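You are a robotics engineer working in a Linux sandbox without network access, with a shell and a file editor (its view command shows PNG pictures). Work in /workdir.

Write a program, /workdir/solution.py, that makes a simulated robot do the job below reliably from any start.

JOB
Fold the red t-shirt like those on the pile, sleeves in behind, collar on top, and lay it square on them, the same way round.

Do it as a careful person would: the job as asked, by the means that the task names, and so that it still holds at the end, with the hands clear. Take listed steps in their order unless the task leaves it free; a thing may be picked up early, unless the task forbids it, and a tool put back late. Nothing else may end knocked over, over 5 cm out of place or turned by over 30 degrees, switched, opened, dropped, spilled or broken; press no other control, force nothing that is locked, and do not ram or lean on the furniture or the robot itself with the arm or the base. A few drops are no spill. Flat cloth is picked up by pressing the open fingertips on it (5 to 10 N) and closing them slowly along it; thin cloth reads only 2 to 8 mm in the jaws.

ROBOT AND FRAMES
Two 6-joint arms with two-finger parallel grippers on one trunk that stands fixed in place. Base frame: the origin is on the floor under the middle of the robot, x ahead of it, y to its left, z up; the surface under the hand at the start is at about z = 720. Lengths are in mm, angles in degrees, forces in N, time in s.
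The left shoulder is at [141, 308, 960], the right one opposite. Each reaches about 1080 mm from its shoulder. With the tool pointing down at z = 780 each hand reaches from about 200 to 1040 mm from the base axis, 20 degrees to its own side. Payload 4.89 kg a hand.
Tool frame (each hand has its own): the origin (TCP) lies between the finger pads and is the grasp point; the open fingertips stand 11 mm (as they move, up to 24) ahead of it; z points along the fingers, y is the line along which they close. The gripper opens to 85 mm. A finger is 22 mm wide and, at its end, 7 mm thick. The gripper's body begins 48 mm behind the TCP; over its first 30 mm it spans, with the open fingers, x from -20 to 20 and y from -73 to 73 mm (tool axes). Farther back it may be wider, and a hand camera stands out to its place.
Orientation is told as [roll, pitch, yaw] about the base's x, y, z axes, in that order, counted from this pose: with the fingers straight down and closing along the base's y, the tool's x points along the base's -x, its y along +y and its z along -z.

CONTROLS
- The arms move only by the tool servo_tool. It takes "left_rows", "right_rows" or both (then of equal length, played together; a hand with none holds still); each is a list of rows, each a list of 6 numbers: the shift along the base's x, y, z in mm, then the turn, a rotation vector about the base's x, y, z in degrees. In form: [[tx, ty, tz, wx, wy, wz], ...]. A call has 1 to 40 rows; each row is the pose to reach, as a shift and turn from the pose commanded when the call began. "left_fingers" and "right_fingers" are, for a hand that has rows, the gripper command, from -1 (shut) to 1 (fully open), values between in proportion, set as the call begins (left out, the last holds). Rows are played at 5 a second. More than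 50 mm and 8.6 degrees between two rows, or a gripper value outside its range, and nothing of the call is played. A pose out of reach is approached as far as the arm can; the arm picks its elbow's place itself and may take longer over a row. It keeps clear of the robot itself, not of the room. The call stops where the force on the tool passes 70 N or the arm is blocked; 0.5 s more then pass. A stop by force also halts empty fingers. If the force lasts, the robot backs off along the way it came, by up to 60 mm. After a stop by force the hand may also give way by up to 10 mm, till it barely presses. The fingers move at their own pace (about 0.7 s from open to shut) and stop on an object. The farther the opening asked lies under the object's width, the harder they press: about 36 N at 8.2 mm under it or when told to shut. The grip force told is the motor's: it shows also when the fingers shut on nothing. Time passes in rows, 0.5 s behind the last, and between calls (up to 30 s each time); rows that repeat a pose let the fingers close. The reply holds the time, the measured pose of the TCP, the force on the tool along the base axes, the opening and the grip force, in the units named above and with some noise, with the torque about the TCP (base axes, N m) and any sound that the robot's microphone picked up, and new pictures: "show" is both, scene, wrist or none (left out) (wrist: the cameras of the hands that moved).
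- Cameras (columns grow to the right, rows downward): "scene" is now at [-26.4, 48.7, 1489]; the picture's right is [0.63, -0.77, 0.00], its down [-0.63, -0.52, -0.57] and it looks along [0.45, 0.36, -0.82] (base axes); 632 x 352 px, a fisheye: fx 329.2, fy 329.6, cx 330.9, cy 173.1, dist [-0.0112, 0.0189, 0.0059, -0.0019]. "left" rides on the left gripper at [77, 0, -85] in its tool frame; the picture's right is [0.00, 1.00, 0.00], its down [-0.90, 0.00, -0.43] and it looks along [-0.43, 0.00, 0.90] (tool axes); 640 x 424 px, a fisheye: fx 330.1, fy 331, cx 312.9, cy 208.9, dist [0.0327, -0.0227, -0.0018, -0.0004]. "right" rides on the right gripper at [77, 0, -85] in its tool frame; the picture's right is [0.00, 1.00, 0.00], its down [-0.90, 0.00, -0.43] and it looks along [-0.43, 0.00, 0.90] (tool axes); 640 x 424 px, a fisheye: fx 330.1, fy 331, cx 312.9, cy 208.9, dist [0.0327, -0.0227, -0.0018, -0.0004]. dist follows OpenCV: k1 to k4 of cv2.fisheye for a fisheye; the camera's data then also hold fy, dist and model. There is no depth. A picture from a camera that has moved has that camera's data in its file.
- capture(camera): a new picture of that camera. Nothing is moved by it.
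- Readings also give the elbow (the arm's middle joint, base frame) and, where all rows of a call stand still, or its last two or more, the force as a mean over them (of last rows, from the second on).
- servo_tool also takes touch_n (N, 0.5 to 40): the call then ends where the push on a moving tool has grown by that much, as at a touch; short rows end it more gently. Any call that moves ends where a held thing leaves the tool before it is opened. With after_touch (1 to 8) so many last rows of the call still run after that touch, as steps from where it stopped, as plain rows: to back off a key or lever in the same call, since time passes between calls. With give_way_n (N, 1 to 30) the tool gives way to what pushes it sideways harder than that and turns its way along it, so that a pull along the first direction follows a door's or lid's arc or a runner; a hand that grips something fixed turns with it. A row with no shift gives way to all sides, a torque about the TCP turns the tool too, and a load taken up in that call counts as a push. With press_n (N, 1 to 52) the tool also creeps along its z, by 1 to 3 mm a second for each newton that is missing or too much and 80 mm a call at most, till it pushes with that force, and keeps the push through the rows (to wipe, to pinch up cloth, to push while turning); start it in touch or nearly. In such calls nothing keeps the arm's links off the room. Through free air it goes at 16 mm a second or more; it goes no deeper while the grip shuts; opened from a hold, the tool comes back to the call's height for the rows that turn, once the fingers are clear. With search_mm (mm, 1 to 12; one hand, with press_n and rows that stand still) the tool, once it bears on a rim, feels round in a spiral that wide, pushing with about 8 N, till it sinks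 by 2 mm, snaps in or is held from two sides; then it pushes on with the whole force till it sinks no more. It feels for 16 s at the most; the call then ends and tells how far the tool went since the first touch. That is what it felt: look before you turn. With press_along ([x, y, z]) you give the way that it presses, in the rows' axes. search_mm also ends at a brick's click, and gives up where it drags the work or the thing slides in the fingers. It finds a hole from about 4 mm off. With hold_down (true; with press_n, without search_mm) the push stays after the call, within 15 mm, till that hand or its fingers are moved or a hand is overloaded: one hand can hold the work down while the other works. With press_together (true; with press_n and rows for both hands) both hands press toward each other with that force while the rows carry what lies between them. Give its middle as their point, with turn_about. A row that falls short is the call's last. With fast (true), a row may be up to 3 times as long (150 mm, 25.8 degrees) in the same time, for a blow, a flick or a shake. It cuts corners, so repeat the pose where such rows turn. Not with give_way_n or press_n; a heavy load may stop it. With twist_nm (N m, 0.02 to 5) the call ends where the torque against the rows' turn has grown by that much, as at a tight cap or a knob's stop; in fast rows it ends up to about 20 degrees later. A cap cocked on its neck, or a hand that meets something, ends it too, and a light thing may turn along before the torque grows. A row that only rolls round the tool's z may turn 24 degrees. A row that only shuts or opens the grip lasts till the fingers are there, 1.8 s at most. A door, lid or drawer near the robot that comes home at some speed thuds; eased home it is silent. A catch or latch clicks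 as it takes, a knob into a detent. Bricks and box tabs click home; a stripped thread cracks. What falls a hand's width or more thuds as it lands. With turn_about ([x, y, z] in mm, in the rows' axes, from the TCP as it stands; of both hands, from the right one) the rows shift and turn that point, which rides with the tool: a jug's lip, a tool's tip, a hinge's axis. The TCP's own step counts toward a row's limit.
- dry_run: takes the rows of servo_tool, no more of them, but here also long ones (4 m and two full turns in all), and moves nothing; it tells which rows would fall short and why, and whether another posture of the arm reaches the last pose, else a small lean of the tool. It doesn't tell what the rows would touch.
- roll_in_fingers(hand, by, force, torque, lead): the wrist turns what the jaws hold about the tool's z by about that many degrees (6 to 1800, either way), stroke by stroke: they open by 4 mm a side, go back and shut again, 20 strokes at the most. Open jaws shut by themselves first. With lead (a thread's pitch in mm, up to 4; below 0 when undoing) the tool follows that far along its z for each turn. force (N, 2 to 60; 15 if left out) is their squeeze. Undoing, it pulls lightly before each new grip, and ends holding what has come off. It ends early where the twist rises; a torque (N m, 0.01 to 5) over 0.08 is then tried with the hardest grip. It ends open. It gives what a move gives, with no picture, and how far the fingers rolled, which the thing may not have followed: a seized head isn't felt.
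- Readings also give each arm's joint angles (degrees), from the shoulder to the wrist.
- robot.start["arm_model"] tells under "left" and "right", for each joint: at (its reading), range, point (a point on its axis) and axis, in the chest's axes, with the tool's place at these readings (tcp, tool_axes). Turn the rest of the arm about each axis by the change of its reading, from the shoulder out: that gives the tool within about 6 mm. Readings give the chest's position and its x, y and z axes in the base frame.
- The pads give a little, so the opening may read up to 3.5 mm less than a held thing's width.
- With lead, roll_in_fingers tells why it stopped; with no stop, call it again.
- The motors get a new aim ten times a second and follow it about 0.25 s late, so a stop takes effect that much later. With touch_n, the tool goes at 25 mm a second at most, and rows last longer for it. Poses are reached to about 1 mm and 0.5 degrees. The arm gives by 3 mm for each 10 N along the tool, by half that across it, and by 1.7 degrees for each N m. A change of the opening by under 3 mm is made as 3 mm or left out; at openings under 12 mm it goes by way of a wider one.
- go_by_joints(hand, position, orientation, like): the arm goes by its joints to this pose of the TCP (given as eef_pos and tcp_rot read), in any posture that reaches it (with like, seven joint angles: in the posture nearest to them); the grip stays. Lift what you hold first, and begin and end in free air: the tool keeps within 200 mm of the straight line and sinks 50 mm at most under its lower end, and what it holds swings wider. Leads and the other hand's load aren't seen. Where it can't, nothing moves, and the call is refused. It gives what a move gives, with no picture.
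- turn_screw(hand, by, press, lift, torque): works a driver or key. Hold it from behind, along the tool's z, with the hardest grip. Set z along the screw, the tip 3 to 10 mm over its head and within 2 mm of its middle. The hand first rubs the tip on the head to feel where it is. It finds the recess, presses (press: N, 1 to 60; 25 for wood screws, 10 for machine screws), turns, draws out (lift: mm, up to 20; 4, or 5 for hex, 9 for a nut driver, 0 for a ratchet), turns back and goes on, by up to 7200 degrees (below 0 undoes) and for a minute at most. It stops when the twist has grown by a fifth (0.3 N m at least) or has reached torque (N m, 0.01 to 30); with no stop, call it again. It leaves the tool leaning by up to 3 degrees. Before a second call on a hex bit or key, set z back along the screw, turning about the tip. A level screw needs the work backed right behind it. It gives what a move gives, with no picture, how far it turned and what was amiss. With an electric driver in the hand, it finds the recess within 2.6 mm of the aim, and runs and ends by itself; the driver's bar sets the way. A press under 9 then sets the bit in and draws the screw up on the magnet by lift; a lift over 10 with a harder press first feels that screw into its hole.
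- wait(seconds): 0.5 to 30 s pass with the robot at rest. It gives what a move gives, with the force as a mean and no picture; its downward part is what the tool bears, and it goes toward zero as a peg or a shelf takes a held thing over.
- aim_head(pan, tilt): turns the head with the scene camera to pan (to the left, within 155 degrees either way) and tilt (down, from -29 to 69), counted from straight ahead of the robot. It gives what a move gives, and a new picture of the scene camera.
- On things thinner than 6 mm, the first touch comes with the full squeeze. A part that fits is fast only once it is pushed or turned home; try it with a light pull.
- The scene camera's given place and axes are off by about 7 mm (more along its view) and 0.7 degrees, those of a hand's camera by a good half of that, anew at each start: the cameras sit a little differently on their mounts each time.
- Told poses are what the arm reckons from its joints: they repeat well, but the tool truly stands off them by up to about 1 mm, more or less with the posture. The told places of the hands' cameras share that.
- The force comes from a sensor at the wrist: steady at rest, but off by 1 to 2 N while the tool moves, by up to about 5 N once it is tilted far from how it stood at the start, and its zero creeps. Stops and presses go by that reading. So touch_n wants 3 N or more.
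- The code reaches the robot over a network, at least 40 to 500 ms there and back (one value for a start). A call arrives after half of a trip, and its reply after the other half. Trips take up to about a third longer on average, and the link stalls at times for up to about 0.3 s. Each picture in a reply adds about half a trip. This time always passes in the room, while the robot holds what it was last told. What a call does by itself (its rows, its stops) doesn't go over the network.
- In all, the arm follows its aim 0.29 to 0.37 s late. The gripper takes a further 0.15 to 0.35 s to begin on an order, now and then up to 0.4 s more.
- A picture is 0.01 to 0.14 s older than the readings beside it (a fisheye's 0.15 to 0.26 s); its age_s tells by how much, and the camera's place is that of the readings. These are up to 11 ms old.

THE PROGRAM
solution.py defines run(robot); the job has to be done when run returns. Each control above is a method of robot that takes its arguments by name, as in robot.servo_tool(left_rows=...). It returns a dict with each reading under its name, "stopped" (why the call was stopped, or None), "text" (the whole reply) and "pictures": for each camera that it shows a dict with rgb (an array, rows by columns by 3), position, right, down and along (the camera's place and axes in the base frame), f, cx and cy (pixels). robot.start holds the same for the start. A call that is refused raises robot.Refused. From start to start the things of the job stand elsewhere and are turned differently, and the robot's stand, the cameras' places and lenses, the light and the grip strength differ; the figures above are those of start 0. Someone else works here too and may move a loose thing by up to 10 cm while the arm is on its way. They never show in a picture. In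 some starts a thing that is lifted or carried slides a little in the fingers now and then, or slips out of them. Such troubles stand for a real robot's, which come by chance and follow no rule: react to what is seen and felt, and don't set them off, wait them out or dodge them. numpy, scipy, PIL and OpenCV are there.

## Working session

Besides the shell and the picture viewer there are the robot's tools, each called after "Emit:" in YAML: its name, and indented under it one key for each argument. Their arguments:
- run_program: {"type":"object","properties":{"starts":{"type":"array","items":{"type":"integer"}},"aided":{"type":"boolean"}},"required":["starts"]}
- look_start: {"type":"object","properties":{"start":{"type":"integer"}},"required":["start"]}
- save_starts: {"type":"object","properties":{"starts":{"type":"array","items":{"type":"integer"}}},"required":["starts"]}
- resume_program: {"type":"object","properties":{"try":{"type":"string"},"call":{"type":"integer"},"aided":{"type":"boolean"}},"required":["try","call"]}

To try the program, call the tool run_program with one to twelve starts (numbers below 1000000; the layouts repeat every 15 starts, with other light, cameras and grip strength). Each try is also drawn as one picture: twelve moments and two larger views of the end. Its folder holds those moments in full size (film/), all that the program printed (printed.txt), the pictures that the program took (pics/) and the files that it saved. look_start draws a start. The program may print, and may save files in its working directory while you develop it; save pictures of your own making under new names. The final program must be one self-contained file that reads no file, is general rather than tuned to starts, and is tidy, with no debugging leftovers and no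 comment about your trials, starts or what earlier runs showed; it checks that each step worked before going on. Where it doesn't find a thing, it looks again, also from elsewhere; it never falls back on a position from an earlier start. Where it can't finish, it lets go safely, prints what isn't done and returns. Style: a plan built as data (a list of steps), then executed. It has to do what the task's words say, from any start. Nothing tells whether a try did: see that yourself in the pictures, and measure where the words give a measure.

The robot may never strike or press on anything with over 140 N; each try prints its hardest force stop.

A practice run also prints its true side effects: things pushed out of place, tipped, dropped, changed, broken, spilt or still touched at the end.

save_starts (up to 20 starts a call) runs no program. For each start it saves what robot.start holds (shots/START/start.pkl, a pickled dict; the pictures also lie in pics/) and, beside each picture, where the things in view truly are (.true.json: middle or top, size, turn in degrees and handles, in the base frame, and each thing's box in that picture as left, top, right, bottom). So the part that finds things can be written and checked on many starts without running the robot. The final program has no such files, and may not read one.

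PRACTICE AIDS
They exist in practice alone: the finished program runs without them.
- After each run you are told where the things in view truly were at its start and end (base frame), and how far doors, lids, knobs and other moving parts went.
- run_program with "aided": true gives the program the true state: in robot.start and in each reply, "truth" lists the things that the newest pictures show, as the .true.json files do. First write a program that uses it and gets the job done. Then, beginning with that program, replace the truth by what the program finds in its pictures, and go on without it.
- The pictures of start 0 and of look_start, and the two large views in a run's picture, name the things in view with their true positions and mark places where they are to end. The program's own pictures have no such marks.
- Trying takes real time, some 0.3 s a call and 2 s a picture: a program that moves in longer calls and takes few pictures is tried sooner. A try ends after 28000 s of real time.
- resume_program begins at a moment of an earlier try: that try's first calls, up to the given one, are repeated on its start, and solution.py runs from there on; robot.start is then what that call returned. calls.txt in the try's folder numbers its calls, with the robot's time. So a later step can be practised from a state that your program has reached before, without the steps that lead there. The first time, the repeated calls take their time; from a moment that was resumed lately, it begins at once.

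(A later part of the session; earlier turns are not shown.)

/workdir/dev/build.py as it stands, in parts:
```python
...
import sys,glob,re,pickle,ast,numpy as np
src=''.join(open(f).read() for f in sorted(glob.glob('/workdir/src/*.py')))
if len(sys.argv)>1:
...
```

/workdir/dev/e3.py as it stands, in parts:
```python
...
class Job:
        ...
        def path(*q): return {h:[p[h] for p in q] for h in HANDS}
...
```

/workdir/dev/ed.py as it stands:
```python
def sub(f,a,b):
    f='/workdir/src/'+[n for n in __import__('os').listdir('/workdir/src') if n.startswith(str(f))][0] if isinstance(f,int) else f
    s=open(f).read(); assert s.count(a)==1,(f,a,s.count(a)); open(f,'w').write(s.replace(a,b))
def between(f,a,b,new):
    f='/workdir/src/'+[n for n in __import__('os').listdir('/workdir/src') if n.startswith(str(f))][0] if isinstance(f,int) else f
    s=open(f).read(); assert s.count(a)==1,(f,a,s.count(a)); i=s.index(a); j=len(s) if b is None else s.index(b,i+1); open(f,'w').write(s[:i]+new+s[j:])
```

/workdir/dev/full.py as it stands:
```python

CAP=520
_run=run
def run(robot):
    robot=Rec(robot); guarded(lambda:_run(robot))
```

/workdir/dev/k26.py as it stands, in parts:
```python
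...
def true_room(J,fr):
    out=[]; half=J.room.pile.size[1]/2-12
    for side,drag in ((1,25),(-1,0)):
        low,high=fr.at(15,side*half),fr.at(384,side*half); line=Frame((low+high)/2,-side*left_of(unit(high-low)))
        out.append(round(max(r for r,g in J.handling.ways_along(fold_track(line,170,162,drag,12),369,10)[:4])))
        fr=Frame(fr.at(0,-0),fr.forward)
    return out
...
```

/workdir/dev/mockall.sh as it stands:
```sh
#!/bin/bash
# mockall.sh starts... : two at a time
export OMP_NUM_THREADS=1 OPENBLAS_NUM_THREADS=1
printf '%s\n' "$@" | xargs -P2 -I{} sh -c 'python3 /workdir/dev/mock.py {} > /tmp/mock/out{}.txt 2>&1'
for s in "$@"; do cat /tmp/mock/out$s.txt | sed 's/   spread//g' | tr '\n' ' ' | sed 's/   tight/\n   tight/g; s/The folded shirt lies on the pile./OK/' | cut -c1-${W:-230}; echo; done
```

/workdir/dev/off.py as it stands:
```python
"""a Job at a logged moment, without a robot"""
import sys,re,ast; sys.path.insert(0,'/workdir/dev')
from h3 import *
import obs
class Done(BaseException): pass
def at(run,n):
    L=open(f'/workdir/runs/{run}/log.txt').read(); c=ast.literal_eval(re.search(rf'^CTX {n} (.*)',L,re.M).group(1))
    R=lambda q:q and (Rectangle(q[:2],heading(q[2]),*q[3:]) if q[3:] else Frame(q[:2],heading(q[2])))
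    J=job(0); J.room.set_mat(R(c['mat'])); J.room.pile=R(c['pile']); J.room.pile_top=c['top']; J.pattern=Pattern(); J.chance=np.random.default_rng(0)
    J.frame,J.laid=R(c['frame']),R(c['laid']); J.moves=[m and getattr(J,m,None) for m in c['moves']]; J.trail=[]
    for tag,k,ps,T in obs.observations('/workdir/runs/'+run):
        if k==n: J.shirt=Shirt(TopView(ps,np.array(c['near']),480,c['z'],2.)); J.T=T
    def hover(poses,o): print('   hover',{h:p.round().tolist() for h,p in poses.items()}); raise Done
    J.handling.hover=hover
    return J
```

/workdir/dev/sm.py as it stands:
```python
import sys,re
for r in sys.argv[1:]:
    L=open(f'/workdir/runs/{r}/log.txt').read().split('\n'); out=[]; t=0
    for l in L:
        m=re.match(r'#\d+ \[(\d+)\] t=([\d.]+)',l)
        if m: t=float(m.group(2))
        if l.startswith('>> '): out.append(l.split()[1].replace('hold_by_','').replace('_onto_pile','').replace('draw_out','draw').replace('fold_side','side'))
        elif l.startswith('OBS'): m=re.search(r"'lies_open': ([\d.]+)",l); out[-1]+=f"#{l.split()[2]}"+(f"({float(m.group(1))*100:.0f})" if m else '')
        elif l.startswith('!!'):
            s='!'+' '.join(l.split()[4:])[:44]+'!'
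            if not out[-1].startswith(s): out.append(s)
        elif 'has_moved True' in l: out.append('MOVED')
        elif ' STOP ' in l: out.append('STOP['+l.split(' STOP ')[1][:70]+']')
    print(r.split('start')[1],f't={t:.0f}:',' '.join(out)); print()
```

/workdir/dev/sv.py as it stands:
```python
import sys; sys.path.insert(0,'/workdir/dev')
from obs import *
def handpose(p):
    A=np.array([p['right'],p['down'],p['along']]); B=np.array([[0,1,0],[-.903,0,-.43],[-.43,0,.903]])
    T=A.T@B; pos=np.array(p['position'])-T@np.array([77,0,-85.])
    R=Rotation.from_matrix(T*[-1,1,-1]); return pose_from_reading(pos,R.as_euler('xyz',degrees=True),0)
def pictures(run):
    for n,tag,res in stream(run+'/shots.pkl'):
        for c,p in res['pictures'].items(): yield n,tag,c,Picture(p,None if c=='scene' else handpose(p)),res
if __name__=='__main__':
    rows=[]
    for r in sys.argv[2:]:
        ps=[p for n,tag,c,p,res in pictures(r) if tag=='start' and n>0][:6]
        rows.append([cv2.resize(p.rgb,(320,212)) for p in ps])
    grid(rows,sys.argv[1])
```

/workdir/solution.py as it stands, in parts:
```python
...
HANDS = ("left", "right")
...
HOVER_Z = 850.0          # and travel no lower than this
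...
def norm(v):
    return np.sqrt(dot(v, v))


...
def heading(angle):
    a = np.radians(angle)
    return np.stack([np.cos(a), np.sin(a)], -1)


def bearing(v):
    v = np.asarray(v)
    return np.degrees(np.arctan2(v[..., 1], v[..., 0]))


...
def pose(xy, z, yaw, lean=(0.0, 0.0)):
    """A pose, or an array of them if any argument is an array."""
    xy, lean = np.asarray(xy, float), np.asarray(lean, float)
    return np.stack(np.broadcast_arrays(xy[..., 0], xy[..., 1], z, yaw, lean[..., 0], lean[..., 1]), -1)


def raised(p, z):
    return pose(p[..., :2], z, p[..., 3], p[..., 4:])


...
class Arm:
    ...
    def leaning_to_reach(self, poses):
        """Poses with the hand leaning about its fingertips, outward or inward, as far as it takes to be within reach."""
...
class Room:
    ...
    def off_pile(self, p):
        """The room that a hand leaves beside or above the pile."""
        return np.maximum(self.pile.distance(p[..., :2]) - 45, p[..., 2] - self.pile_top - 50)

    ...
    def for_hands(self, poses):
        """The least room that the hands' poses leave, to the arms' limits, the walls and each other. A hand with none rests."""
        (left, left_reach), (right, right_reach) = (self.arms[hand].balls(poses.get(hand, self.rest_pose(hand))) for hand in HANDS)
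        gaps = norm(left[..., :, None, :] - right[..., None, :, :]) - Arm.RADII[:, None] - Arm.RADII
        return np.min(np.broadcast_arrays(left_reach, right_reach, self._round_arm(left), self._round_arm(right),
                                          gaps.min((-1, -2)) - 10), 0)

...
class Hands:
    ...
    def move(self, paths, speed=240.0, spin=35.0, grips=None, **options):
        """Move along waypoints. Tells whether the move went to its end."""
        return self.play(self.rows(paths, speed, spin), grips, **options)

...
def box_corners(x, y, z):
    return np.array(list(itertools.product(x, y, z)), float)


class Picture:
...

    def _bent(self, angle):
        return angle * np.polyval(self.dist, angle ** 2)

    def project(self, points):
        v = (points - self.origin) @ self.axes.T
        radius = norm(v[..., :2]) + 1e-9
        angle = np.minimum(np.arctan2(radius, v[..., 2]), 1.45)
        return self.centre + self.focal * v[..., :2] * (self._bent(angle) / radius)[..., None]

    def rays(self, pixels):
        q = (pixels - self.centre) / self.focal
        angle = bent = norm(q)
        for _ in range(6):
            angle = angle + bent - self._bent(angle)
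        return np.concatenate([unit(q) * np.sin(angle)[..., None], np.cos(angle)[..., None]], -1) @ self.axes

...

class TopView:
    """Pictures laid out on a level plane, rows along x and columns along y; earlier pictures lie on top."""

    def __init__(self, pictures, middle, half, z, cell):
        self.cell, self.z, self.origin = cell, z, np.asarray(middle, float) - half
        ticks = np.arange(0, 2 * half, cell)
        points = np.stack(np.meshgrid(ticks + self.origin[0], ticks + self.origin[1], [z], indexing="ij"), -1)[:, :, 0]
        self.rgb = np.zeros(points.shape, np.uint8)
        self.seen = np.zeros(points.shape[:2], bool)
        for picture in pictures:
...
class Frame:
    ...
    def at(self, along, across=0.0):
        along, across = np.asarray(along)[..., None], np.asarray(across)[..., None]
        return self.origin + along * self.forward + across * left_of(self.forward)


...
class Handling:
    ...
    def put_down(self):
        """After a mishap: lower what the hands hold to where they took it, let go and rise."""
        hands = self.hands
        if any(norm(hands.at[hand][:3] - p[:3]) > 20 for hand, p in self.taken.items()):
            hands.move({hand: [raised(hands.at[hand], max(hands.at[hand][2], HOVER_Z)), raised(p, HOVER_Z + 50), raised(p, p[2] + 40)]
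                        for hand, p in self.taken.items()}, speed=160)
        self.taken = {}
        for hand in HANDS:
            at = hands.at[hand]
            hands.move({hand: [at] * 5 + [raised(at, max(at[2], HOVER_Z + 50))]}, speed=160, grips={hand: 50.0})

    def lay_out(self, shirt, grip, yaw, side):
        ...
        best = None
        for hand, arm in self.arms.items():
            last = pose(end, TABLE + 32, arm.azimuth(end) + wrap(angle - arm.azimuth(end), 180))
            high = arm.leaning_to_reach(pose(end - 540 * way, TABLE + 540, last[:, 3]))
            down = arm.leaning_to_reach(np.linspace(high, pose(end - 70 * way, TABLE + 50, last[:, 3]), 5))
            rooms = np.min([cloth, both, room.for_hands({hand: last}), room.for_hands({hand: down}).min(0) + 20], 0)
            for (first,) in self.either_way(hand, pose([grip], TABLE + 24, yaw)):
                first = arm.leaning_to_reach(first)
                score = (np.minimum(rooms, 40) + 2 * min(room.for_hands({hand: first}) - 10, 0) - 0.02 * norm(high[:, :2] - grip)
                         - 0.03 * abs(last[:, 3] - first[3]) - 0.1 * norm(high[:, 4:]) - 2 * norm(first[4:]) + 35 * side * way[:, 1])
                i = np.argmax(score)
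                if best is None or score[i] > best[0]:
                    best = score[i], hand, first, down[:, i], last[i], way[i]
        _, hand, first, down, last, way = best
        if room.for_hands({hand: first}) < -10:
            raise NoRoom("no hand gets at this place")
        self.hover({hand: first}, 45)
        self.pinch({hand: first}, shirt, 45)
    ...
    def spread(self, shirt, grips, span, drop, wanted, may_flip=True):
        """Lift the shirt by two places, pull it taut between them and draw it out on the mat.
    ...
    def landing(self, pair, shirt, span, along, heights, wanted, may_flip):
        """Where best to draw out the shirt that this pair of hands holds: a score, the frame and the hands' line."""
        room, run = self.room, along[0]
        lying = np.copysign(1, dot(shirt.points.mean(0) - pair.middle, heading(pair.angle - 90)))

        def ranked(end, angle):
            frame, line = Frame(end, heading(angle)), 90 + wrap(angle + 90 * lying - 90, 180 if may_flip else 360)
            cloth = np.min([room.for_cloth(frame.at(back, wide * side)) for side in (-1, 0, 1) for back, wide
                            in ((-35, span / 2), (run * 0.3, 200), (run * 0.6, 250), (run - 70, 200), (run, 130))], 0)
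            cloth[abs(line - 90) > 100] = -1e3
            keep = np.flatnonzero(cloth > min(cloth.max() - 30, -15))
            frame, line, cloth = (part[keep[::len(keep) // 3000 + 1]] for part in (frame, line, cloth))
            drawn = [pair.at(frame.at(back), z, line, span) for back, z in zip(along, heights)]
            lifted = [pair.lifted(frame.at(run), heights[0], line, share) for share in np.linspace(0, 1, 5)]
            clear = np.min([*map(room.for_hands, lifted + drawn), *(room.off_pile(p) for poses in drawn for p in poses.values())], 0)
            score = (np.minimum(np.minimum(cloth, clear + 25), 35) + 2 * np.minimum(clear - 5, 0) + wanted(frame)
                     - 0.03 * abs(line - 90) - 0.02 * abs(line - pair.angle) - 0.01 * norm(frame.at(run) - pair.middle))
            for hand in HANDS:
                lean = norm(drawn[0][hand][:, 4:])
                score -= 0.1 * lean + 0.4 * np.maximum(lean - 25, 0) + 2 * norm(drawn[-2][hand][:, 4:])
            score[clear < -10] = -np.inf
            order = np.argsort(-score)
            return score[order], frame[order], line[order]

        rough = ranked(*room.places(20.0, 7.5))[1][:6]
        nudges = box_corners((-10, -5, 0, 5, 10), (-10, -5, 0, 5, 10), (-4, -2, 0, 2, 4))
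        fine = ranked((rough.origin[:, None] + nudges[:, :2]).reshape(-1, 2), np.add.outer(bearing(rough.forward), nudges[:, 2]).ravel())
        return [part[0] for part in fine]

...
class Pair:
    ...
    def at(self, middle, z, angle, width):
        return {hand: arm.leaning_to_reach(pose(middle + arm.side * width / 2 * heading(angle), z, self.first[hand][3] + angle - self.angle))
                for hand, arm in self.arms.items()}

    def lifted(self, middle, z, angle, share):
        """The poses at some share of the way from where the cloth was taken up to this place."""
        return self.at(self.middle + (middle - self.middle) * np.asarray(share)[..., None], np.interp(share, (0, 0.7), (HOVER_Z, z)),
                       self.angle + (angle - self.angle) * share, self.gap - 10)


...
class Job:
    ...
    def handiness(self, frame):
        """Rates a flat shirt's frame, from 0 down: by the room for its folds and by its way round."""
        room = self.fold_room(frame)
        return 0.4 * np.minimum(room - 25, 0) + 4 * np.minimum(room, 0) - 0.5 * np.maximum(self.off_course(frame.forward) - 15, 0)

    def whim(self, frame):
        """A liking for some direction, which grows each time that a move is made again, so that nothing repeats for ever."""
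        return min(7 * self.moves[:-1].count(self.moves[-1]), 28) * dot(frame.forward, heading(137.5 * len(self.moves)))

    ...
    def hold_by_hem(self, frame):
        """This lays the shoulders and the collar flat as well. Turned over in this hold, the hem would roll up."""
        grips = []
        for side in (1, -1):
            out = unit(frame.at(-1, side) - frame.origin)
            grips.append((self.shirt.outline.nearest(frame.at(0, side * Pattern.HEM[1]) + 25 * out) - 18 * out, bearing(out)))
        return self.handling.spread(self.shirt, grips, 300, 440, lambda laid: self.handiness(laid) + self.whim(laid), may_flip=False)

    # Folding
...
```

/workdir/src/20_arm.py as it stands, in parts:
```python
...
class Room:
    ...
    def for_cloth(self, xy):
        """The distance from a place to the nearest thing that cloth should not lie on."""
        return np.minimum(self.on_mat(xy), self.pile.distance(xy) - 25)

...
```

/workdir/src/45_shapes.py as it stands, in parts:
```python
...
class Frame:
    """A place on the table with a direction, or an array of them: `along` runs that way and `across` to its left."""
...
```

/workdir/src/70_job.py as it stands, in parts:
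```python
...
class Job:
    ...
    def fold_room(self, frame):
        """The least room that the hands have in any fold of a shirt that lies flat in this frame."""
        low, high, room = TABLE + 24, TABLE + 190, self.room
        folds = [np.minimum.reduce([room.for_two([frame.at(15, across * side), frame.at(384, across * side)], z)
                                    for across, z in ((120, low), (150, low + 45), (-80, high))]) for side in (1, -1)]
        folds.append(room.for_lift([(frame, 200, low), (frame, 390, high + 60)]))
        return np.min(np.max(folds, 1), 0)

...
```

```bash
cd /workdir && cat > /tmp/e.py <<'EOF'
import sys; sys.path.insert(0,'/workdir/dev')
from ed import *
between(40,"    def rays(self","\nclass TopView","")
sub(40,'''    def _bent(self, angle):
        return angle * np.polyval(self.dist, angle ** 2)

''','')
sub(40,"        return self.centre + self.focal * v[..., :2] * (self._bent(angle) / radius)[..., None]\n\n",
       "        bent = angle * np.polyval(self.dist, angle ** 2)\n        return self.centre + self.focal * v[..., :2] * (bent / radius)[..., None]\n\n")
sub(60,'''            hands.move({hand: [raised(hands.at[hand], max(hands.at[hand][2], HOVER_Z)), raised(p, HOVER_Z + 50), raised(p, p[2] + 40)]
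                        for hand, p in self.taken.items()}, speed=160)''',
'''            hands.move({hand: [raised(hands.at[hand], max(hands.at[hand][2], HOVER_Z)), raised(p, HOVER_Z + 50),
                               raised(p, p[2] + 40)] for hand, p in self.taken.items()}, speed=160)''')
sub(60,'''                score = (np.minimum(rooms, 40) + 2 * min(room.for_hands({hand: first}) - 10, 0) - 0.02 * norm(high[:, :2] - grip)
                         - 0.03 * abs(last[:, 3] - first[3]) - 0.1 * norm(high[:, 4:]) - 2 * norm(first[4:]) + 35 * side * way[:, 1])''',
'''                score = (np.minimum(rooms, 40) + 2 * min(room.for_hands({hand: first}) - 10, 0) + 35 * side * way[:, 1]
                         - 0.02 * norm(high[:, :2] - grip) - 0.03 * abs(last[:, 3] - first[3])
                         - 0.1 * norm(high[:, 4:]) - 2 * norm(first[4:]))''')
sub(60,'''            clear = np.min([*map(room.for_hands, lifted + drawn), *(room.off_pile(p) for poses in drawn for p in poses.values())], 0)''',
'''            clear = np.min([*map(room.for_hands, lifted + drawn), *(room.off_pile(p[hand]) for p in drawn for hand in HANDS)], 0)''')
sub(60,'''        nudges = box_corners((-10, -5, 0, 5, 10), (-10, -5, 0, 5, 10), (-4, -2, 0, 2, 4))
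        fine = ranked((rough.origin[:, None] + nudges[:, :2]).reshape(-1, 2), np.add.outer(bearing(rough.forward), nudges[:, 2]).ravel())
        return [part[0] for part in fine]''',
'''        nudges = (5, 5, 2) * np.array(list(itertools.product(range(-2, 3), repeat=3)))
        fine = (np.c_[rough.origin, bearing(rough.forward)][:, None] + nudges).reshape(-1, 3)
        return [part[0] for part in ranked(fine[:, :2], fine[:, 2])]''')
sub(60,'''        return {hand: arm.leaning_to_reach(pose(middle + arm.side * width / 2 * heading(angle), z, self.first[hand][3] + angle - self.angle))
                for hand, arm in self.arms.items()}''',
'''        half, turn = width / 2 * heading(angle), angle - self.angle
        return {hand: arm.leaning_to_reach(pose(middle + arm.side * half, z, self.first[hand][3] + turn))
                for hand, arm in self.arms.items()}''')
sub(60,'''        return self.at(self.middle + (middle - self.middle) * np.asarray(share)[..., None], np.interp(share, (0, 0.7), (HOVER_Z, z)),
                       self.angle + (angle - self.angle) * share, self.gap - 10)''',
'''        xy = self.middle + (middle - self.middle) * np.asarray(share)[..., None]
        return self.at(xy, np.interp(share, (0, 0.7), (HOVER_Z, z)), self.angle + (angle - self.angle) * share, self.gap - 10)''')
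sub(70,'''        return self.handling.spread(self.shirt, grips, 300, 440, lambda laid: self.handiness(laid) + self.whim(laid), may_flip=False)''',
'''        return self.handling.spread(self.shirt, grips, 300, 440, lambda laid: self.handiness(laid) + self.whim(laid),
                                    may_flip=False)''')
import glob,re
fs=sorted(glob.glob('/workdir/src/*.py'))
for i,f in enumerate(fs):
    s=open(f).read().strip('\n')+'\n'
    open(f,'w').write(('\n\n' if i else '')+s)
EOF
python3 /tmp/e.py; python3 dev/build.py; python3 - <<'EOF'
import re
s=open('/workdir/solution.py').read()
print(len(re.findall(r'\n\n\n\n',s)), [m for m in re.findall(r'[^\n]+\n\n?(?:class |def |# -----)[^\n]*',s) if not m.startswith(('# ---','@'))], max(map(len,s.split('\n'))), len(s.split('\n')))
EOF
sed -i 's/^CAP=520/CAP=760/' dev/full.py; python3 dev/build.py dev/full.py && time W=420 dev/mockall.sh 15 17 20 23 26 27 28 29
```

```text
0 [] 131 1602
start 15    out [597. 605.] 90.0; 495 [802. 315.] 174.0; 460 [827. 295.] 162.0; 300 [387.  15.] 43.0;   out [597. 605.] 90.0; 495 [747. 315.] -176.0; 460 [822. 295.] 156.0; 300 [387.  15.] 43.0;OK t 267.2 stops 0 cpu 39 

start 17    out [521.  48.] 105.0; 495 [ 716. -182.] -162.0; 460 [ 711. -237.] -176.0; 300 [ 371. -122.] -4.0;   out [561.  88.] 105.0; 495 [691.  18.] -135.0; 460 [ 711. -237.] -176.0; 300 [ 371. -122.] -4.0;   push False [ 567. -374.] -9;   push True [ 377. -680.] -55;OK t 301.6 stops 0 cpu 26 

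start 20    out [443. 596.] 105.0; 495 [833. 286.] 170.0; 460 [853. 246.] 168.0; 300 [398. 186.] 3.0;   out [603. 516.] 90.0; 495 [813. 251.] -180.0; 460 [833. 191.] 161.0; 300 [398. 186.] 3.0;OK t 265.0 stops 0 cpu 33 

start 23    out [419.   5.] 90.0; 495 [ 349. -285.] 11.0; 460 [ 569. -360.] 128.0; 300 [339. -35.] -26.0;   out [419.   5.] 90.0; 495 [ 369. -245.] 7.0; 460 [ 569. -360.] 128.0; 300 [339. -35.] -26.0;   push False [ 520. -379.] -24;   push True [ 215. -749.] -55;OK t 308.6 stops 0 cpu 40 

start 26    out [445. -98.] 105.0; 495 [ 355. -358.] 13.0; 460 [ 675. -503.] 162.0; 300 [ 350. -128.] -28.0;   out [445. -98.] 90.0; 495 [ 335. -368.] 3.0; 460 [ 675. -503.] 162.0; 300 [ 350. -128.] -28.0;   push False [ 244. -785.] -26;   push False [ 420. -424.] -26;   push True [ 242. -782.] -27;   push True [ 171. -753.] -17;OK t 332.2 stops 0 cpu 38 

start 27    out [484. 413.] 90.0; 495 [379. 243.] -5.0; 460 [749. 278.] 176.0; 300 [374. 268.] 0.0;   out [484. 413.] 90.0; 495 [389. 248.] -7.0; 460 [764. 253.] 165.0; 300 [374. 268.] 0.0;OK t 272.0 stops 0 cpu 33 

start 28    out [469. 319.] 75.0; 495 [839. 114.] -180.0; 460 [859. 154.] 178.0; 300 [359.  39.] 13.0;   out [469. 319.] 75.0; 495 [739. 184.] -161.0; 460 [819. 129.] 165.0; 300 [354.  49.] 13.0;OK t 268.2 stops 0 cpu 31 

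start 29    out [410. 259.] 90.0; 495 [655.  59.] 154.0; 460 [780. 139.] -180.0; 300 [360. 114.] 5.0;   out [410. 259.] 90.0; 495 [580. 209.] -128.0; 460 [860. 129.] -180.0; 300 [360. 114.] 5.0;OK t 265.4 stops 0 cpu 36 

real	2m32.537s
user	4m37.014s
sys	0m3.108s
```

```bash
cd /workdir && grep -h "= hold_by_hem" runs/028_start75/log.txt runs/026_start60/log.txt runs/025_start30/log.txt; python3 dev/k26.py 028_start75:121 028_start87:$(grep "^OBS hold_by_sleeves" runs/028_start87/log.txt | tail -1 | cut -d' ' -f3); cat > /tmp/q.py <<'EOF'
import sys; sys.path.insert(0,'/workdir/dev')
from k26 import *
J=at('028_start75',121)
for xy,a in (((387,15),43),((400,300),0),((420,280),0),((380,250),10),((400,200),15),((400,150),22),((440,260),0),((400,100),30)):
    f=Frame(xy,heading(a)); run=510; cloth=np.min([J.room.for_cloth(f.at(b,w*s)) for s in (-1,0,1) for b,w in ((-35,150),(run*.3,200),(run*.6,250),(run-70,200),(run,130))])
    print(xy,a,J.fold_room(f).round(),true_room(J,f),cloth.round(),J.handiness(f).round())
EOF
python3 /tmp/q.py
```

```text
  = hold_by_hem F([355.1 265.9] 0.0)
  = hold_by_hem F([360.5 264.3] 0.0)
  = hold_by_hem F([357.  299.2] -7.5)
  = hold_by_hem F([357.  299.2] 0.0)
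  = hold_by_hem F([357.  299.2] 0.0)
  = hold_by_hem F([357.  299.2] 0.0)
028_start75:121
    {'left': [531.0, 446.0, 106.0], 'right': [400.0, 204.0, 16.0]} score -7 [350. 276.] -2.0 fold_room 8.0 -0.0 true [1, 17] [5, 17] 1.6s
    {'left': [531.0, 446.0, -74.0], 'right': [400.0, 204.0, 16.0]} score -7 [350. 276.] -2.0 fold_room 8.0 -0.0 true [1, 17] [5, 17] 1.6s
    {'left': [531.0, 446.0, 106.0], 'right': [400.0, 204.0, 196.0]} score -101 [525. 411.] -99.5 fold_room 0.0 2.0 true [80, 79] [80, 80] 1.7s
    {'left': [531.0, 446.0, -74.0], 'right': [400.0, 204.0, 196.0]} score -101 [525. 411.] -99.5 fold_room 0.0 2.0 true [80, 79] [80, 80] 1.6s
   hover {'left': [531.0, 446.0, 744.0, 106.0, 0.0, 0.0], 'right': [400.0, 204.0, 744.0, 16.0, 0.0, 0.0]}
028_start87:70
    {'left': [488.0, 416.0, -46.0], 'right': [470.0, 148.0, 44.0]} score -3 [377. 268.] 0.0 fold_room 7.0 12.0 true [2, 14] [4, 18] 1.5s
    {'left': [488.0, 416.0, 134.0], 'right': [470.0, 148.0, 44.0]} score -3 [377. 268.] 0.0 fold_room 7.0 12.0 true [2, 14] [4, 18] 1.6s
   hover {'left': [488.0, 416.0, 744.0, -46.0, 0.0, 0.0], 'right': [470.0, 148.0, 744.0, 44.0, 0.0, 0.0]}
(387, 15) 43 26.0 [31, 80] 16.0 -11.0
(400, 300) 0 -31.0 [-8, -5] 32.0 -147.0
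(420, 280) 0 -20.0 [-9, -2] 10.0 -100.0
(380, 250) 10 -15.0 [1, 11] 37.0 -76.0
(400, 200) 15 13.0 [9, 12] 15.0 -5.0
(400, 150) 22 23.0 [24, 45] 8.0 -2.0
(440, 260) 0 -27.0 [-14, -19] -12.0 -129.0
(400, 100) 30 28.0 [49, 79] 11.0 -5.0
```

Emit:
run_program:
  starts: [105,107,108,109,110,111,113,114,115,116,117,119]
  aided: true

```text
start 105: the program ran to its end; ended at 284 s after 130 calls; force stops 0; side effects: none; picture: runs/029_start105/film.png
truly, at the start (base frame, mm): red t-shirt middle [660.0, 274.0, 746.0], its own corners (two of the hem, then the upper outer ends) [[677.0, 266.0, 721.0], [648.0, 326.0, 721.0], [628.0, 364.0, 725.0], [721.0, 196.0, 721.0]], the middle of its top edge [668.0, 389.0, 721.0], 24% lying open; folded teal t-shirt middle [822.0, -91.0, 751.0], turned -85.0 degrees; folded yellow t-shirt middle [823.0, -85.0, 730.0], turned -87.0 degrees
truly, at the end (base frame, mm): red t-shirt middle [820.0, -94.0, 775.0], its own corners (two of the hem, then the upper outer ends) [[901.0, -62.0, 782.0], [905.0, -128.0, 776.0], [873.0, -59.0, 784.0], [867.0, -123.0, 772.0]], the middle of its top edge [930.0, -82.0, 763.0], 28% lying open
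The folded shirt lies on the pile.
t 282.9

start 107: the program ran to its end; ended at 295 s after 137 calls; force stops 0; side effects: none; picture: runs/029_start107/film.png
truly, at the start (base frame, mm): red t-shirt middle [587.0, -317.0, 746.0], its own corners (two of the hem, then the upper outer ends) [[601.0, -330.0, 721.0], [589.0, -264.0, 721.0], [581.0, -223.0, 725.0], [624.0, -409.0, 721.0]], the middle of its top edge [626.0, -209.0, 721.0], 24% lying open; folded teal t-shirt middle [384.0, -684.0, 751.0], turned -145.0 degrees; folded yellow t-shirt middle [382.0, -683.0, 730.0], turned -147.0 degrees
truly, at the end (base frame, mm): red t-shirt middle [383.0, -671.0, 775.0], its own corners (two of the hem, then the upper outer ends) [[458.0, -718.0, 771.0], [388.0, -759.0, 770.0], [424.0, -712.0, 779.0], [443.0, -660.0, 795.0]], the middle of its top edge [438.0, -777.0, 763.0], 29% lying open
The folded shirt lies on the pile.
t 294.4

start 108: the program ran to its end; ended at 257 s after 123 calls; force stops 0; side effects: none; picture: runs/029_start108/film.png
truly, at the start (base frame, mm): red t-shirt middle [680.0, 63.0, 746.0], its own corners (two of the hem, then the upper outer ends) [[696.0, 53.0, 721.0], [674.0, 116.0, 721.0], [659.0, 155.0, 725.0], [731.0, -22.0, 721.0]], the middle of its top edge [701.0, 176.0, 721.0], 24% lying open; folded teal t-shirt middle [609.0, -300.0, 751.0], turned -92.0 degrees; folded yellow t-shirt middle [607.0, -299.0, 730.0], turned -94.0 degrees
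truly, at the end (base frame, mm): red t-shirt middle [604.0, -298.0, 777.0], its own corners (two of the hem, then the upper outer ends) [[694.0, -259.0, 767.0], [687.0, -336.0, 772.0], [668.0, -271.0, 785.0], [628.0, -245.0, 793.0]], the middle of its top edge [715.0, -302.0, 763.0], 28% lying open
The folded shirt lies on the pile.
t 256.8

start 109: the program ran to its end; ended at 242 s after 128 calls; force stops 0; side effects: none; picture: runs/029_start109/film.png
truly, at the start (base frame, mm): red t-shirt middle [610.0, 98.0, 746.0], its own corners (two of the hem, then the upper outer ends) [[629.0, 94.0, 721.0], [587.0, 146.0, 721.0], [560.0, 179.0, 725.0], [686.0, 34.0, 721.0]], the middle of its top edge [594.0, 212.0, 721.0], 24% lying open; folded teal t-shirt middle [598.0, -295.0, 751.0], turned -78.0 degrees; folded yellow t-shirt middle [597.0, -286.0, 730.0], turned -80.0 degrees
truly, at the end (base frame, mm): red t-shirt middle [590.0, -299.0, 775.0], its own corners (two of the hem, then the upper outer ends) [[655.0, -253.0, 767.0], [670.0, -335.0, 771.0], [620.0, -235.0, 780.0], [652.0, -324.0, 779.0]], the middle of its top edge [710.0, -280.0, 763.0], 29% lying open
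The folded shirt lies on the pile.
t 241.7

start 110: the program ran to its end; ended at 360 s after 164 calls; force stops 0; side effects: none; picture: runs/029_start110/film.png
truly, at the start (base frame, mm): red t-shirt middle [763.0, 280.0, 746.0], its own corners (two of the hem, then the upper outer ends) [[782.0, 278.0, 721.0], [735.0, 325.0, 721.0], [704.0, 355.0, 725.0], [846.0, 226.0, 721.0]], the middle of its top edge [734.0, 391.0, 721.0], 24% lying open; folded teal t-shirt middle [826.0, -186.0, 751.0], turned -77.0 degrees; folded yellow t-shirt middle [825.0, -177.0, 730.0], turned -79.0 degrees
truly, at the end (base frame, mm): red t-shirt middle [822.0, -187.0, 775.0], its own corners (two of the hem, then the upper outer ends) [[883.0, -162.0, 769.0], [904.0, -216.0, 772.0], [871.0, -122.0, 782.0], [873.0, -215.0, 770.0]], the middle of its top edge [938.0, -150.0, 759.0], 29% lying open
The folded shirt lies on the pile.
t 358.9

start 111: the program ran to its end; ended at 261 s after 113 calls; force stops 0; side effects: none; picture: runs/029_start111/film.png
truly, at the start (base frame, mm): red t-shirt middle [659.0, 150.0, 746.0], its own corners (two of the hem, then the upper outer ends) [[677.0, 144.0, 721.0], [641.0, 200.0, 721.0], [618.0, 235.0, 725.0], [728.0, 79.0, 721.0]], the middle of its top edge [654.0, 265.0, 721.0], 24% lying open; folded teal t-shirt middle [719.0, -170.0, 751.0], turned -105.0 degrees; folded yellow t-shirt middle [717.0, -168.0, 730.0], turned -107.0 degrees
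truly, at the end (base frame, mm): red t-shirt middle [716.0, -170.0, 774.0], its own corners (two of the hem, then the upper outer ends) [[805.0, -169.0, 779.0], [788.0, -244.0, 766.0], [792.0, -163.0, 781.0], [761.0, -211.0, 767.0]], the middle of its top edge [822.0, -196.0, 764.0], 29% lying open
The folded shirt lies on the pile.
t 259.5

start 113: the program ran to its end; ended at 298 s after 143 calls; force stops 0; side effects: none; picture: runs/029_start113/film.png
truly, at the start (base frame, mm): red t-shirt middle [440.0, -408.0, 746.0], its own corners (two of the hem, then the upper outer ends) [[452.0, -423.0, 721.0], [454.0, -356.0, 721.0], [454.0, -314.0, 725.0], [457.0, -505.0, 721.0]], the middle of its top edge [501.0, -310.0, 721.0], 24% lying open
truly, at the end (base frame, mm): red t-shirt middle [218.0, -745.0, 774.0], its own corners (two of the hem, then the upper outer ends) [[302.0, -793.0, 772.0], [233.0, -805.0, 779.0], [300.0, -761.0, 785.0], [200.0, -802.0, 771.0]], the middle of its top edge [287.0, -844.0, 762.0], 28% lying open
The folded shirt lies on the pile.
t 297.3

start 114: the program ran to its end; ended at 230 s after 110 calls; force stops 0; side effects: none; picture: runs/029_start114/film.png
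truly, at the start (base frame, mm): red t-shirt middle [622.0, 74.0, 746.0], its own corners (two of the hem, then the upper outer ends) [[640.0, 70.0, 721.0], [597.0, 122.0, 721.0], [570.0, 154.0, 725.0], [699.0, 13.0, 721.0]], the middle of its top edge [602.0, 187.0, 721.0], 24% lying open; folded teal t-shirt middle [692.0, -231.0, 751.0], turned -80.0 degrees; folded yellow t-shirt middle [692.0, -222.0, 730.0], turned -83.0 degrees
truly, at the end (base frame, mm): red t-shirt middle [688.0, -232.0, 775.0], its own corners (two of the hem, then the upper outer ends) [[774.0, -163.0, 767.0], [781.0, -236.0, 769.0], [737.0, -170.0, 787.0], [730.0, -243.0, 771.0]], the middle of its top edge [796.0, -224.0, 763.0], 27% lying open
The folded shirt lies on the pile.
t 229.2

start 115: the program ran to its end; ended at 246 s after 109 calls; force stops 0; side effects: none; picture: runs/029_start115/film.png
truly, at the start (base frame, mm): red t-shirt middle [735.0, 131.0, 746.0], its own corners (two of the hem, then the upper outer ends) [[751.0, 121.0, 721.0], [729.0, 184.0, 721.0], [714.0, 223.0, 725.0], [786.0, 46.0, 721.0]], the middle of its top edge [757.0, 243.0, 721.0], 24% lying open; folded teal t-shirt middle [767.0, -275.0, 751.0], turned -69.0 degrees; folded yellow t-shirt middle [764.0, -271.0, 730.0], turned -71.0 degrees
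truly, at the end (base frame, mm): red t-shirt middle [759.0, -277.0, 775.0], its own corners (two of the hem, then the upper outer ends) [[819.0, -204.0, 767.0], [867.0, -311.0, 765.0], [791.0, -209.0, 777.0], [796.0, -247.0, 783.0]], the middle of its top edge [871.0, -229.0, 762.0], 29% lying open
The folded shirt lies on the pile.
t 244.6

start 116: the program ran to its end; ended at 780 s after 359 calls; force stops 0; side effects: none; picture: runs/029_start116/film.png
truly, at the start (base frame, mm): red t-shirt middle [566.0, -467.0, 746.0], its own corners (two of the hem, then the upper outer ends) [[573.0, -485.0, 721.0], [595.0, -422.0, 721.0], [609.0, -382.0, 725.0], [552.0, -565.0, 721.0]], the middle of its top edge [655.0, -393.0, 721.0], 24% lying open; folded teal t-shirt middle [173.0, -756.0, 751.0], turned -111.0 degrees
truly, at the end (base frame, mm): red t-shirt middle [545.0, -214.0, 726.0], its own corners (two of the hem, then the upper outer ends) [[348.0, -104.0, 722.0], [287.0, -235.0, 732.0], [557.0, -427.0, 725.0], [651.0, -280.0, 724.0]], the middle of its top edge [737.0, -256.0, 722.0], 70% lying open
late
t 779.5

start 117: the program ran to its end; ended at 294 s after 143 calls; force stops 0; side effects: none; picture: runs/029_start117/film.png
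truly, at the start (base frame, mm): red t-shirt middle [749.0, 181.0, 746.0], its own corners (two of the hem, then the upper outer ends) [[768.0, 180.0, 721.0], [717.0, 224.0, 721.0], [685.0, 251.0, 725.0], [835.0, 133.0, 721.0]], the middle of its top edge [711.0, 289.0, 721.0], 24% lying open; folded teal t-shirt middle [799.0, -127.0, 751.0], turned -55.0 degrees; folded yellow t-shirt middle [794.0, -129.0, 730.0], turned -58.0 degrees
truly, at the end (base frame, mm): red t-shirt middle [792.0, -128.0, 774.0], its own corners (two of the hem, then the upper outer ends) [[829.0, -53.0, 769.0], [886.0, -129.0, 770.0], [810.0, -63.0, 778.0], [857.0, -123.0, 767.0]], the middle of its top edge [889.0, -51.0, 759.0], 31% lying open
The folded shirt lies on the pile.
t 293.2

start 119: the program ran to its end; ended at 236 s after 108 calls; force stops 0; side effects: none; picture: runs/029_start119/film.png
truly, at the start (base frame, mm): red t-shirt middle [609.0, 49.0, 746.0], its own corners (two of the hem, then the upper outer ends) [[626.0, 40.0, 721.0], [600.0, 101.0, 721.0], [583.0, 140.0, 725.0], [664.0, -33.0, 721.0]], the middle of its top edge [625.0, 163.0, 721.0], 24% lying open; folded teal t-shirt middle [718.0, -277.0, 751.0], turned -57.0 degrees; folded yellow t-shirt middle [713.0, -279.0, 730.0], turned -60.0 degrees
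truly, at the end (base frame, mm): red t-shirt middle [716.0, -277.0, 775.0], its own corners (two of the hem, then the upper outer ends) [[772.0, -206.0, 769.0], [786.0, -280.0, 764.0], [742.0, -206.0, 779.0], [782.0, -265.0, 763.0]], the middle of its top edge [813.0, -213.0, 762.0], 29% lying open
The folded shirt lies on the pile.
t 235.3
```

```bash
cd /workdir; cp -r src old/src_j; python3 dev/sm.py runs/029_start* 2>/dev/null || python3 dev/sm.py $(ls runs | grep ^029); rm -f view/*.png; cat dev/fin.py | head -50; python3 dev/fin.py view/a.png $(ls runs | grep ^029 | grep -v 116)
```

```text
105 t=283: survey#26(24) return_pile draw#36(43) ends#53(63) sleeves#71(67) hem#85(90) side#100(70) side#112(49) stack#127(28) inspect return_pile return_pile

107 t=294: survey#26(24) return_pile draw#36(44) ends#53(59) sleeves#67(66) hem#81(89) side#93(73) side#105(51) stack route_to_berth shove_pile#126(30) inspect return_pile shove_pile#134(29) return_pile

108 t=257: survey#26(24) return_pile draw#36(47) ends#53(63) sleeves#67(65) hem#81(91) side#93(73) side#105(49) stack#120(28) inspect return_pile return_pile

109 t=242: survey#26(24) return_pile draw#36(45) ends#53(61) sleeves#70(63) hem#84(87) side#98(70) side#110(52) stack#125(29) inspect return_pile return_pile

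110 t=359: survey#26(24) return_pile draw#36(49) ends#53(55) draw#64(38) ends#78(72) hem#92(89) sleeves#106(78) hem#120(91) side#134(70) side#146(49) stack#161(29) inspect return_pile return_pile

111 t=260: survey#27(24) return_pile draw#37(47) ends#54(71) hem#68(89) side#83(71) side#95(48) stack#110(29) inspect return_pile return_pile

113 t=297: survey#27(24) return_pile draw#37(52) ends#54(62) sleeves#71(86) hem#85(88) side#97(69) side#109(49) stack route_to_berth shove_pile#131(28) inspect return_pile shove_pile#140(28) return_pile

114 t=229: survey#26(24) return_pile draw#36(51) ends#53(68) hem#67(91) side#81(72) side#93(48) stack#107(27) inspect return_pile return_pile

115 t=245: survey#26(24) return_pile draw#36(41) ends#53(70) hem#67(90) side#79(71) side#91(50) stack#106(29) inspect return_pile return_pile

116 t=780: survey#27(24) return_pile draw#37(46) ends#54(67) sleeves#71(82) hem STOP[stopped in row 18 (right hand): the held thing left the tool; the comm] !a move with the shirt was stopped, or the sh!#88(32) draw#98(43) ends#115(55) draw#125(39) ends#142(67) sleeves#159(92) hem STOP[stopped in row 4 (right hand): the held thing left the tool; the comma] !a move with the shirt was stopped, or the sh!#178(43) draw#189(38) draw#199(36) draw#209(39) ends#226(54) draw#236(42) ends#253(65) sleeves#271(90) hem !the fingers shut on nothing!#283(90) hem !the fingers shut on nothing!#295(90) draw#305(37) draw#315(43) sleeves#332(87) hem#346(89) side#358(70)

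117 t=293: survey#26(24) return_pile draw#36(53) ends#53(70) hem#67(89) sleeves#84(65) hem#98(90) side#113(71) side#125(51) stack#140(31) inspect return_pile return_pile

119 t=235: survey#26(24) return_pile draw#36(48) ends#53(71) hem#67(89) side#79(69) side#91(48) stack#105(29) inspect return_pile return_pile

"""fin.py out RUN... : every view of a packet on the pile, against the true pile"""
import sys,re,ast; sys.path.insert(0,'/workdir/dev')
from sv import *
ims=[]
for r in sys.argv[2:]:
  O=[(o,dict(MORE)) for o in observations('runs/'+r)]
  t=[t for q in stream(f'runs/{r}/shots.pkl') for t in q[2].get('truth') or [] if 'teal' in t['name']]
  last=-99
  for (tag,n,ps,T),M in O:
    if M['z']<760 or n-last<7: continue
    last=n
    S=Rectangle(M['pile'].mean(0),unit(M['pile'][0]-M['pile'][1]),norm(M['pile'][0]-M['pile'][1]),norm(M['pile'][1]-M['pile'][2])); row=[]
    tt=[x for q in stream(f'runs/{r}/shots.pkl') if q[0]<=n for x in q[2].get('truth') or [] if 'teal' in x['name']]
    P=Rectangle(tt[-1]['centre'][:2],heading(tt[-1]['yaw']+90),229,189) if tt else Rectangle(S.origin,S.forward,229,189)
    if norm(P.origin-S.origin)>25: P=Rectangle(S.origin,S.forward,229,189)
    if norm(P.origin-M['middle'])>60: continue
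    sh=Shirt(TopView(ps,P.origin,220,772,1.)); L=P.local(sh.outline.ring); K=Rectangle.fitted(sh.outline.ring).facing(P.forward)
    print(r,n,tag[:4],f"back {L[:,0].min()+114.5:4.0f} front {L[:,0].max()-114.5:4.0f} right {L[:,1].min()+94.5:4.0f} left {L[:,1].max()-94.5:4.0f} fit {K.size.round()} turn {wrap(bearing(K.forward)-bearing(P.forward)):.1f} out {K.distance(sh.outline.ring).max():.0f}",
          *([f"| mid {P.local(np.array(T['centre'][:2])).round()} top {T['top_z']} hem {P.local(np.array(T['own_corners'])[:2,:2]).round().tolist()} neck {P.local(np.array(T['neck'][:2])).round()} pile {P.local(S.origin).round()} {wrap(bearing(S.forward)-bearing(P.forward)):.1f}"] if T else []))
    g=np.arange(160,-160,-1.); pts=P.at(g[:,None]+0*g,g[None]+0*g[:,None]); v=TopView(ps,P.origin,240,772,1.); im=cv2.remap(v.rgb,v.cells(pts)[...,::-1].astype('f4'),None,cv2.INTER_LINEAR)
    cv2.rectangle(im,(160-94,160-114),(160+94,160+114),(255,255,255),1); cv2.putText(im,f"{r} #{n} {tag[:4]}",(2,12),0,.45,(255,255,255))
    if T:
        for c,q in zip(((0,255,255),(0,255,255),(255,255,0),(255,255,0)),T['own_corners']): cv2.circle(im,tuple((160-P.local(np.array(q[:2]))[::-1]).astype(int).tolist()),2,c,-1)
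    ims.append(im)
grid([ims[i:i+4] for i in range(0,len(ims),4)],sys.argv[1])
029_start105 127 stac back    7 front    4 right  -16 left   -0 fit [213. 192.] turn -3.3 out 10 | mid [-2. -3.] top 797.0 hem [[81.0, 22.0], [79.0, -44.0]] neck [108.  -0.] pile [ 0. -4.] -0.3
029_start107 126 shov back    1 front    8 right   -2 left    5 fit [224. 186.] turn -1.2 out 9 | mid [-6.  4.] top 800.0 hem [[73.0, 44.0], [71.0, -38.0]] neck [113.  -6.] pile [-1.  2.] -0.1
029_start107 134 shov back   -5 front    6 right   -5 left    8 fit [226. 188.] turn -3.1 out 9 | mid [-10.   4.] top 800.0 hem [[71.0, 40.0], [65.0, -41.0]] neck [108.  -9.] pile [0. 0.] 0.0
029_start108 120 stac back    3 front    3 right    1 left    4 fit [214. 182.] turn 4.1 out 11 | mid [-5.  2.] top 799.0 hem [[84.0, 44.0], [79.0, -33.0]] neck [106.   2.] pile [-2. -2.] 0.6
029_start109 125 stac back   -0 front    9 right   -9 left   -3 fit [224. 185.] turn -0.7 out 11 | mid [-9. -2.] top 796.0 hem [[64.0, 29.0], [62.0, -54.0]] neck [113.  -9.] pile [-1. -3.] 0.3
029_start110 161 stac back   -0 front    6 right   -6 left    2 fit [221. 182.] turn 3.0 out 10 | mid [-4. -0.] top 795.0 hem [[61.0, 11.0], [69.0, -47.0]] neck [117.  10.] pile [-4. -3.] 0.3
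029_start111 110 stac back    4 front   -1 right   -9 left    9 fit [213. 196.] turn -0.8 out 9 | mid [-3. -1.] top 795.0 hem [[83.0, 23.0], [86.0, -54.0]] neck [106.   2.] pile [-1.  1.] 0.1
029_start113 131 shov back    3 front    7 right    1 left    0 fit [221. 172.] turn -0.2 out 10 | mid [-4. -0.] top 795.0 hem [[82.0, 42.0], [54.0, -21.0]] neck [116.  -1.] pile [-1.  1.] -0.2
029_start113 140 shov back    3 front    7 right    5 left    6 fit [221. 172.] turn -1.4 out 11 | mid [-4.  6.] top 795.0 hem [[84.0, 46.0], [53.0, -17.0]] neck [117.   4.] pile [0. 0.] 0.0
029_start114 107 stac back    2 front   -7 right   -0 left    4 fit [207. 174.] turn 1.2 out 12 | mid [-4. -0.] top 797.0 hem [[93.0, 53.0], [87.0, -20.0]] neck [104. -11.] pile [-5. -0.] 0.5
029_start115 106 stac back    2 front    9 right  -11 left   -2 fit [225. 186.] turn 1.8 out 9 | mid [-8.  1.] top 795.0 hem [[74.0, 48.0], [80.0, -69.0]] neck [114.   6.] pile [ 1. -1.] 0.9
029_start117 140 stac back   -0 front   12 right   -3 left   13 fit [226. 191.] turn 1.7 out 11 | mid [-6.  3.] top 797.0 hem [[67.0, 43.0], [70.0, -52.0]] neck [117.  11.] pile [ 0. -1.] 0.9
029_start119 105 stac back    0 front    9 right    1 left    7 fit [224. 186.] turn 0.8 out 10 | mid [-2.  1.] top 794.0 hem [[84.0, 30.0], [55.0, -40.0]] neck [115.   2.] pile [-1. -0.] 0.5
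```

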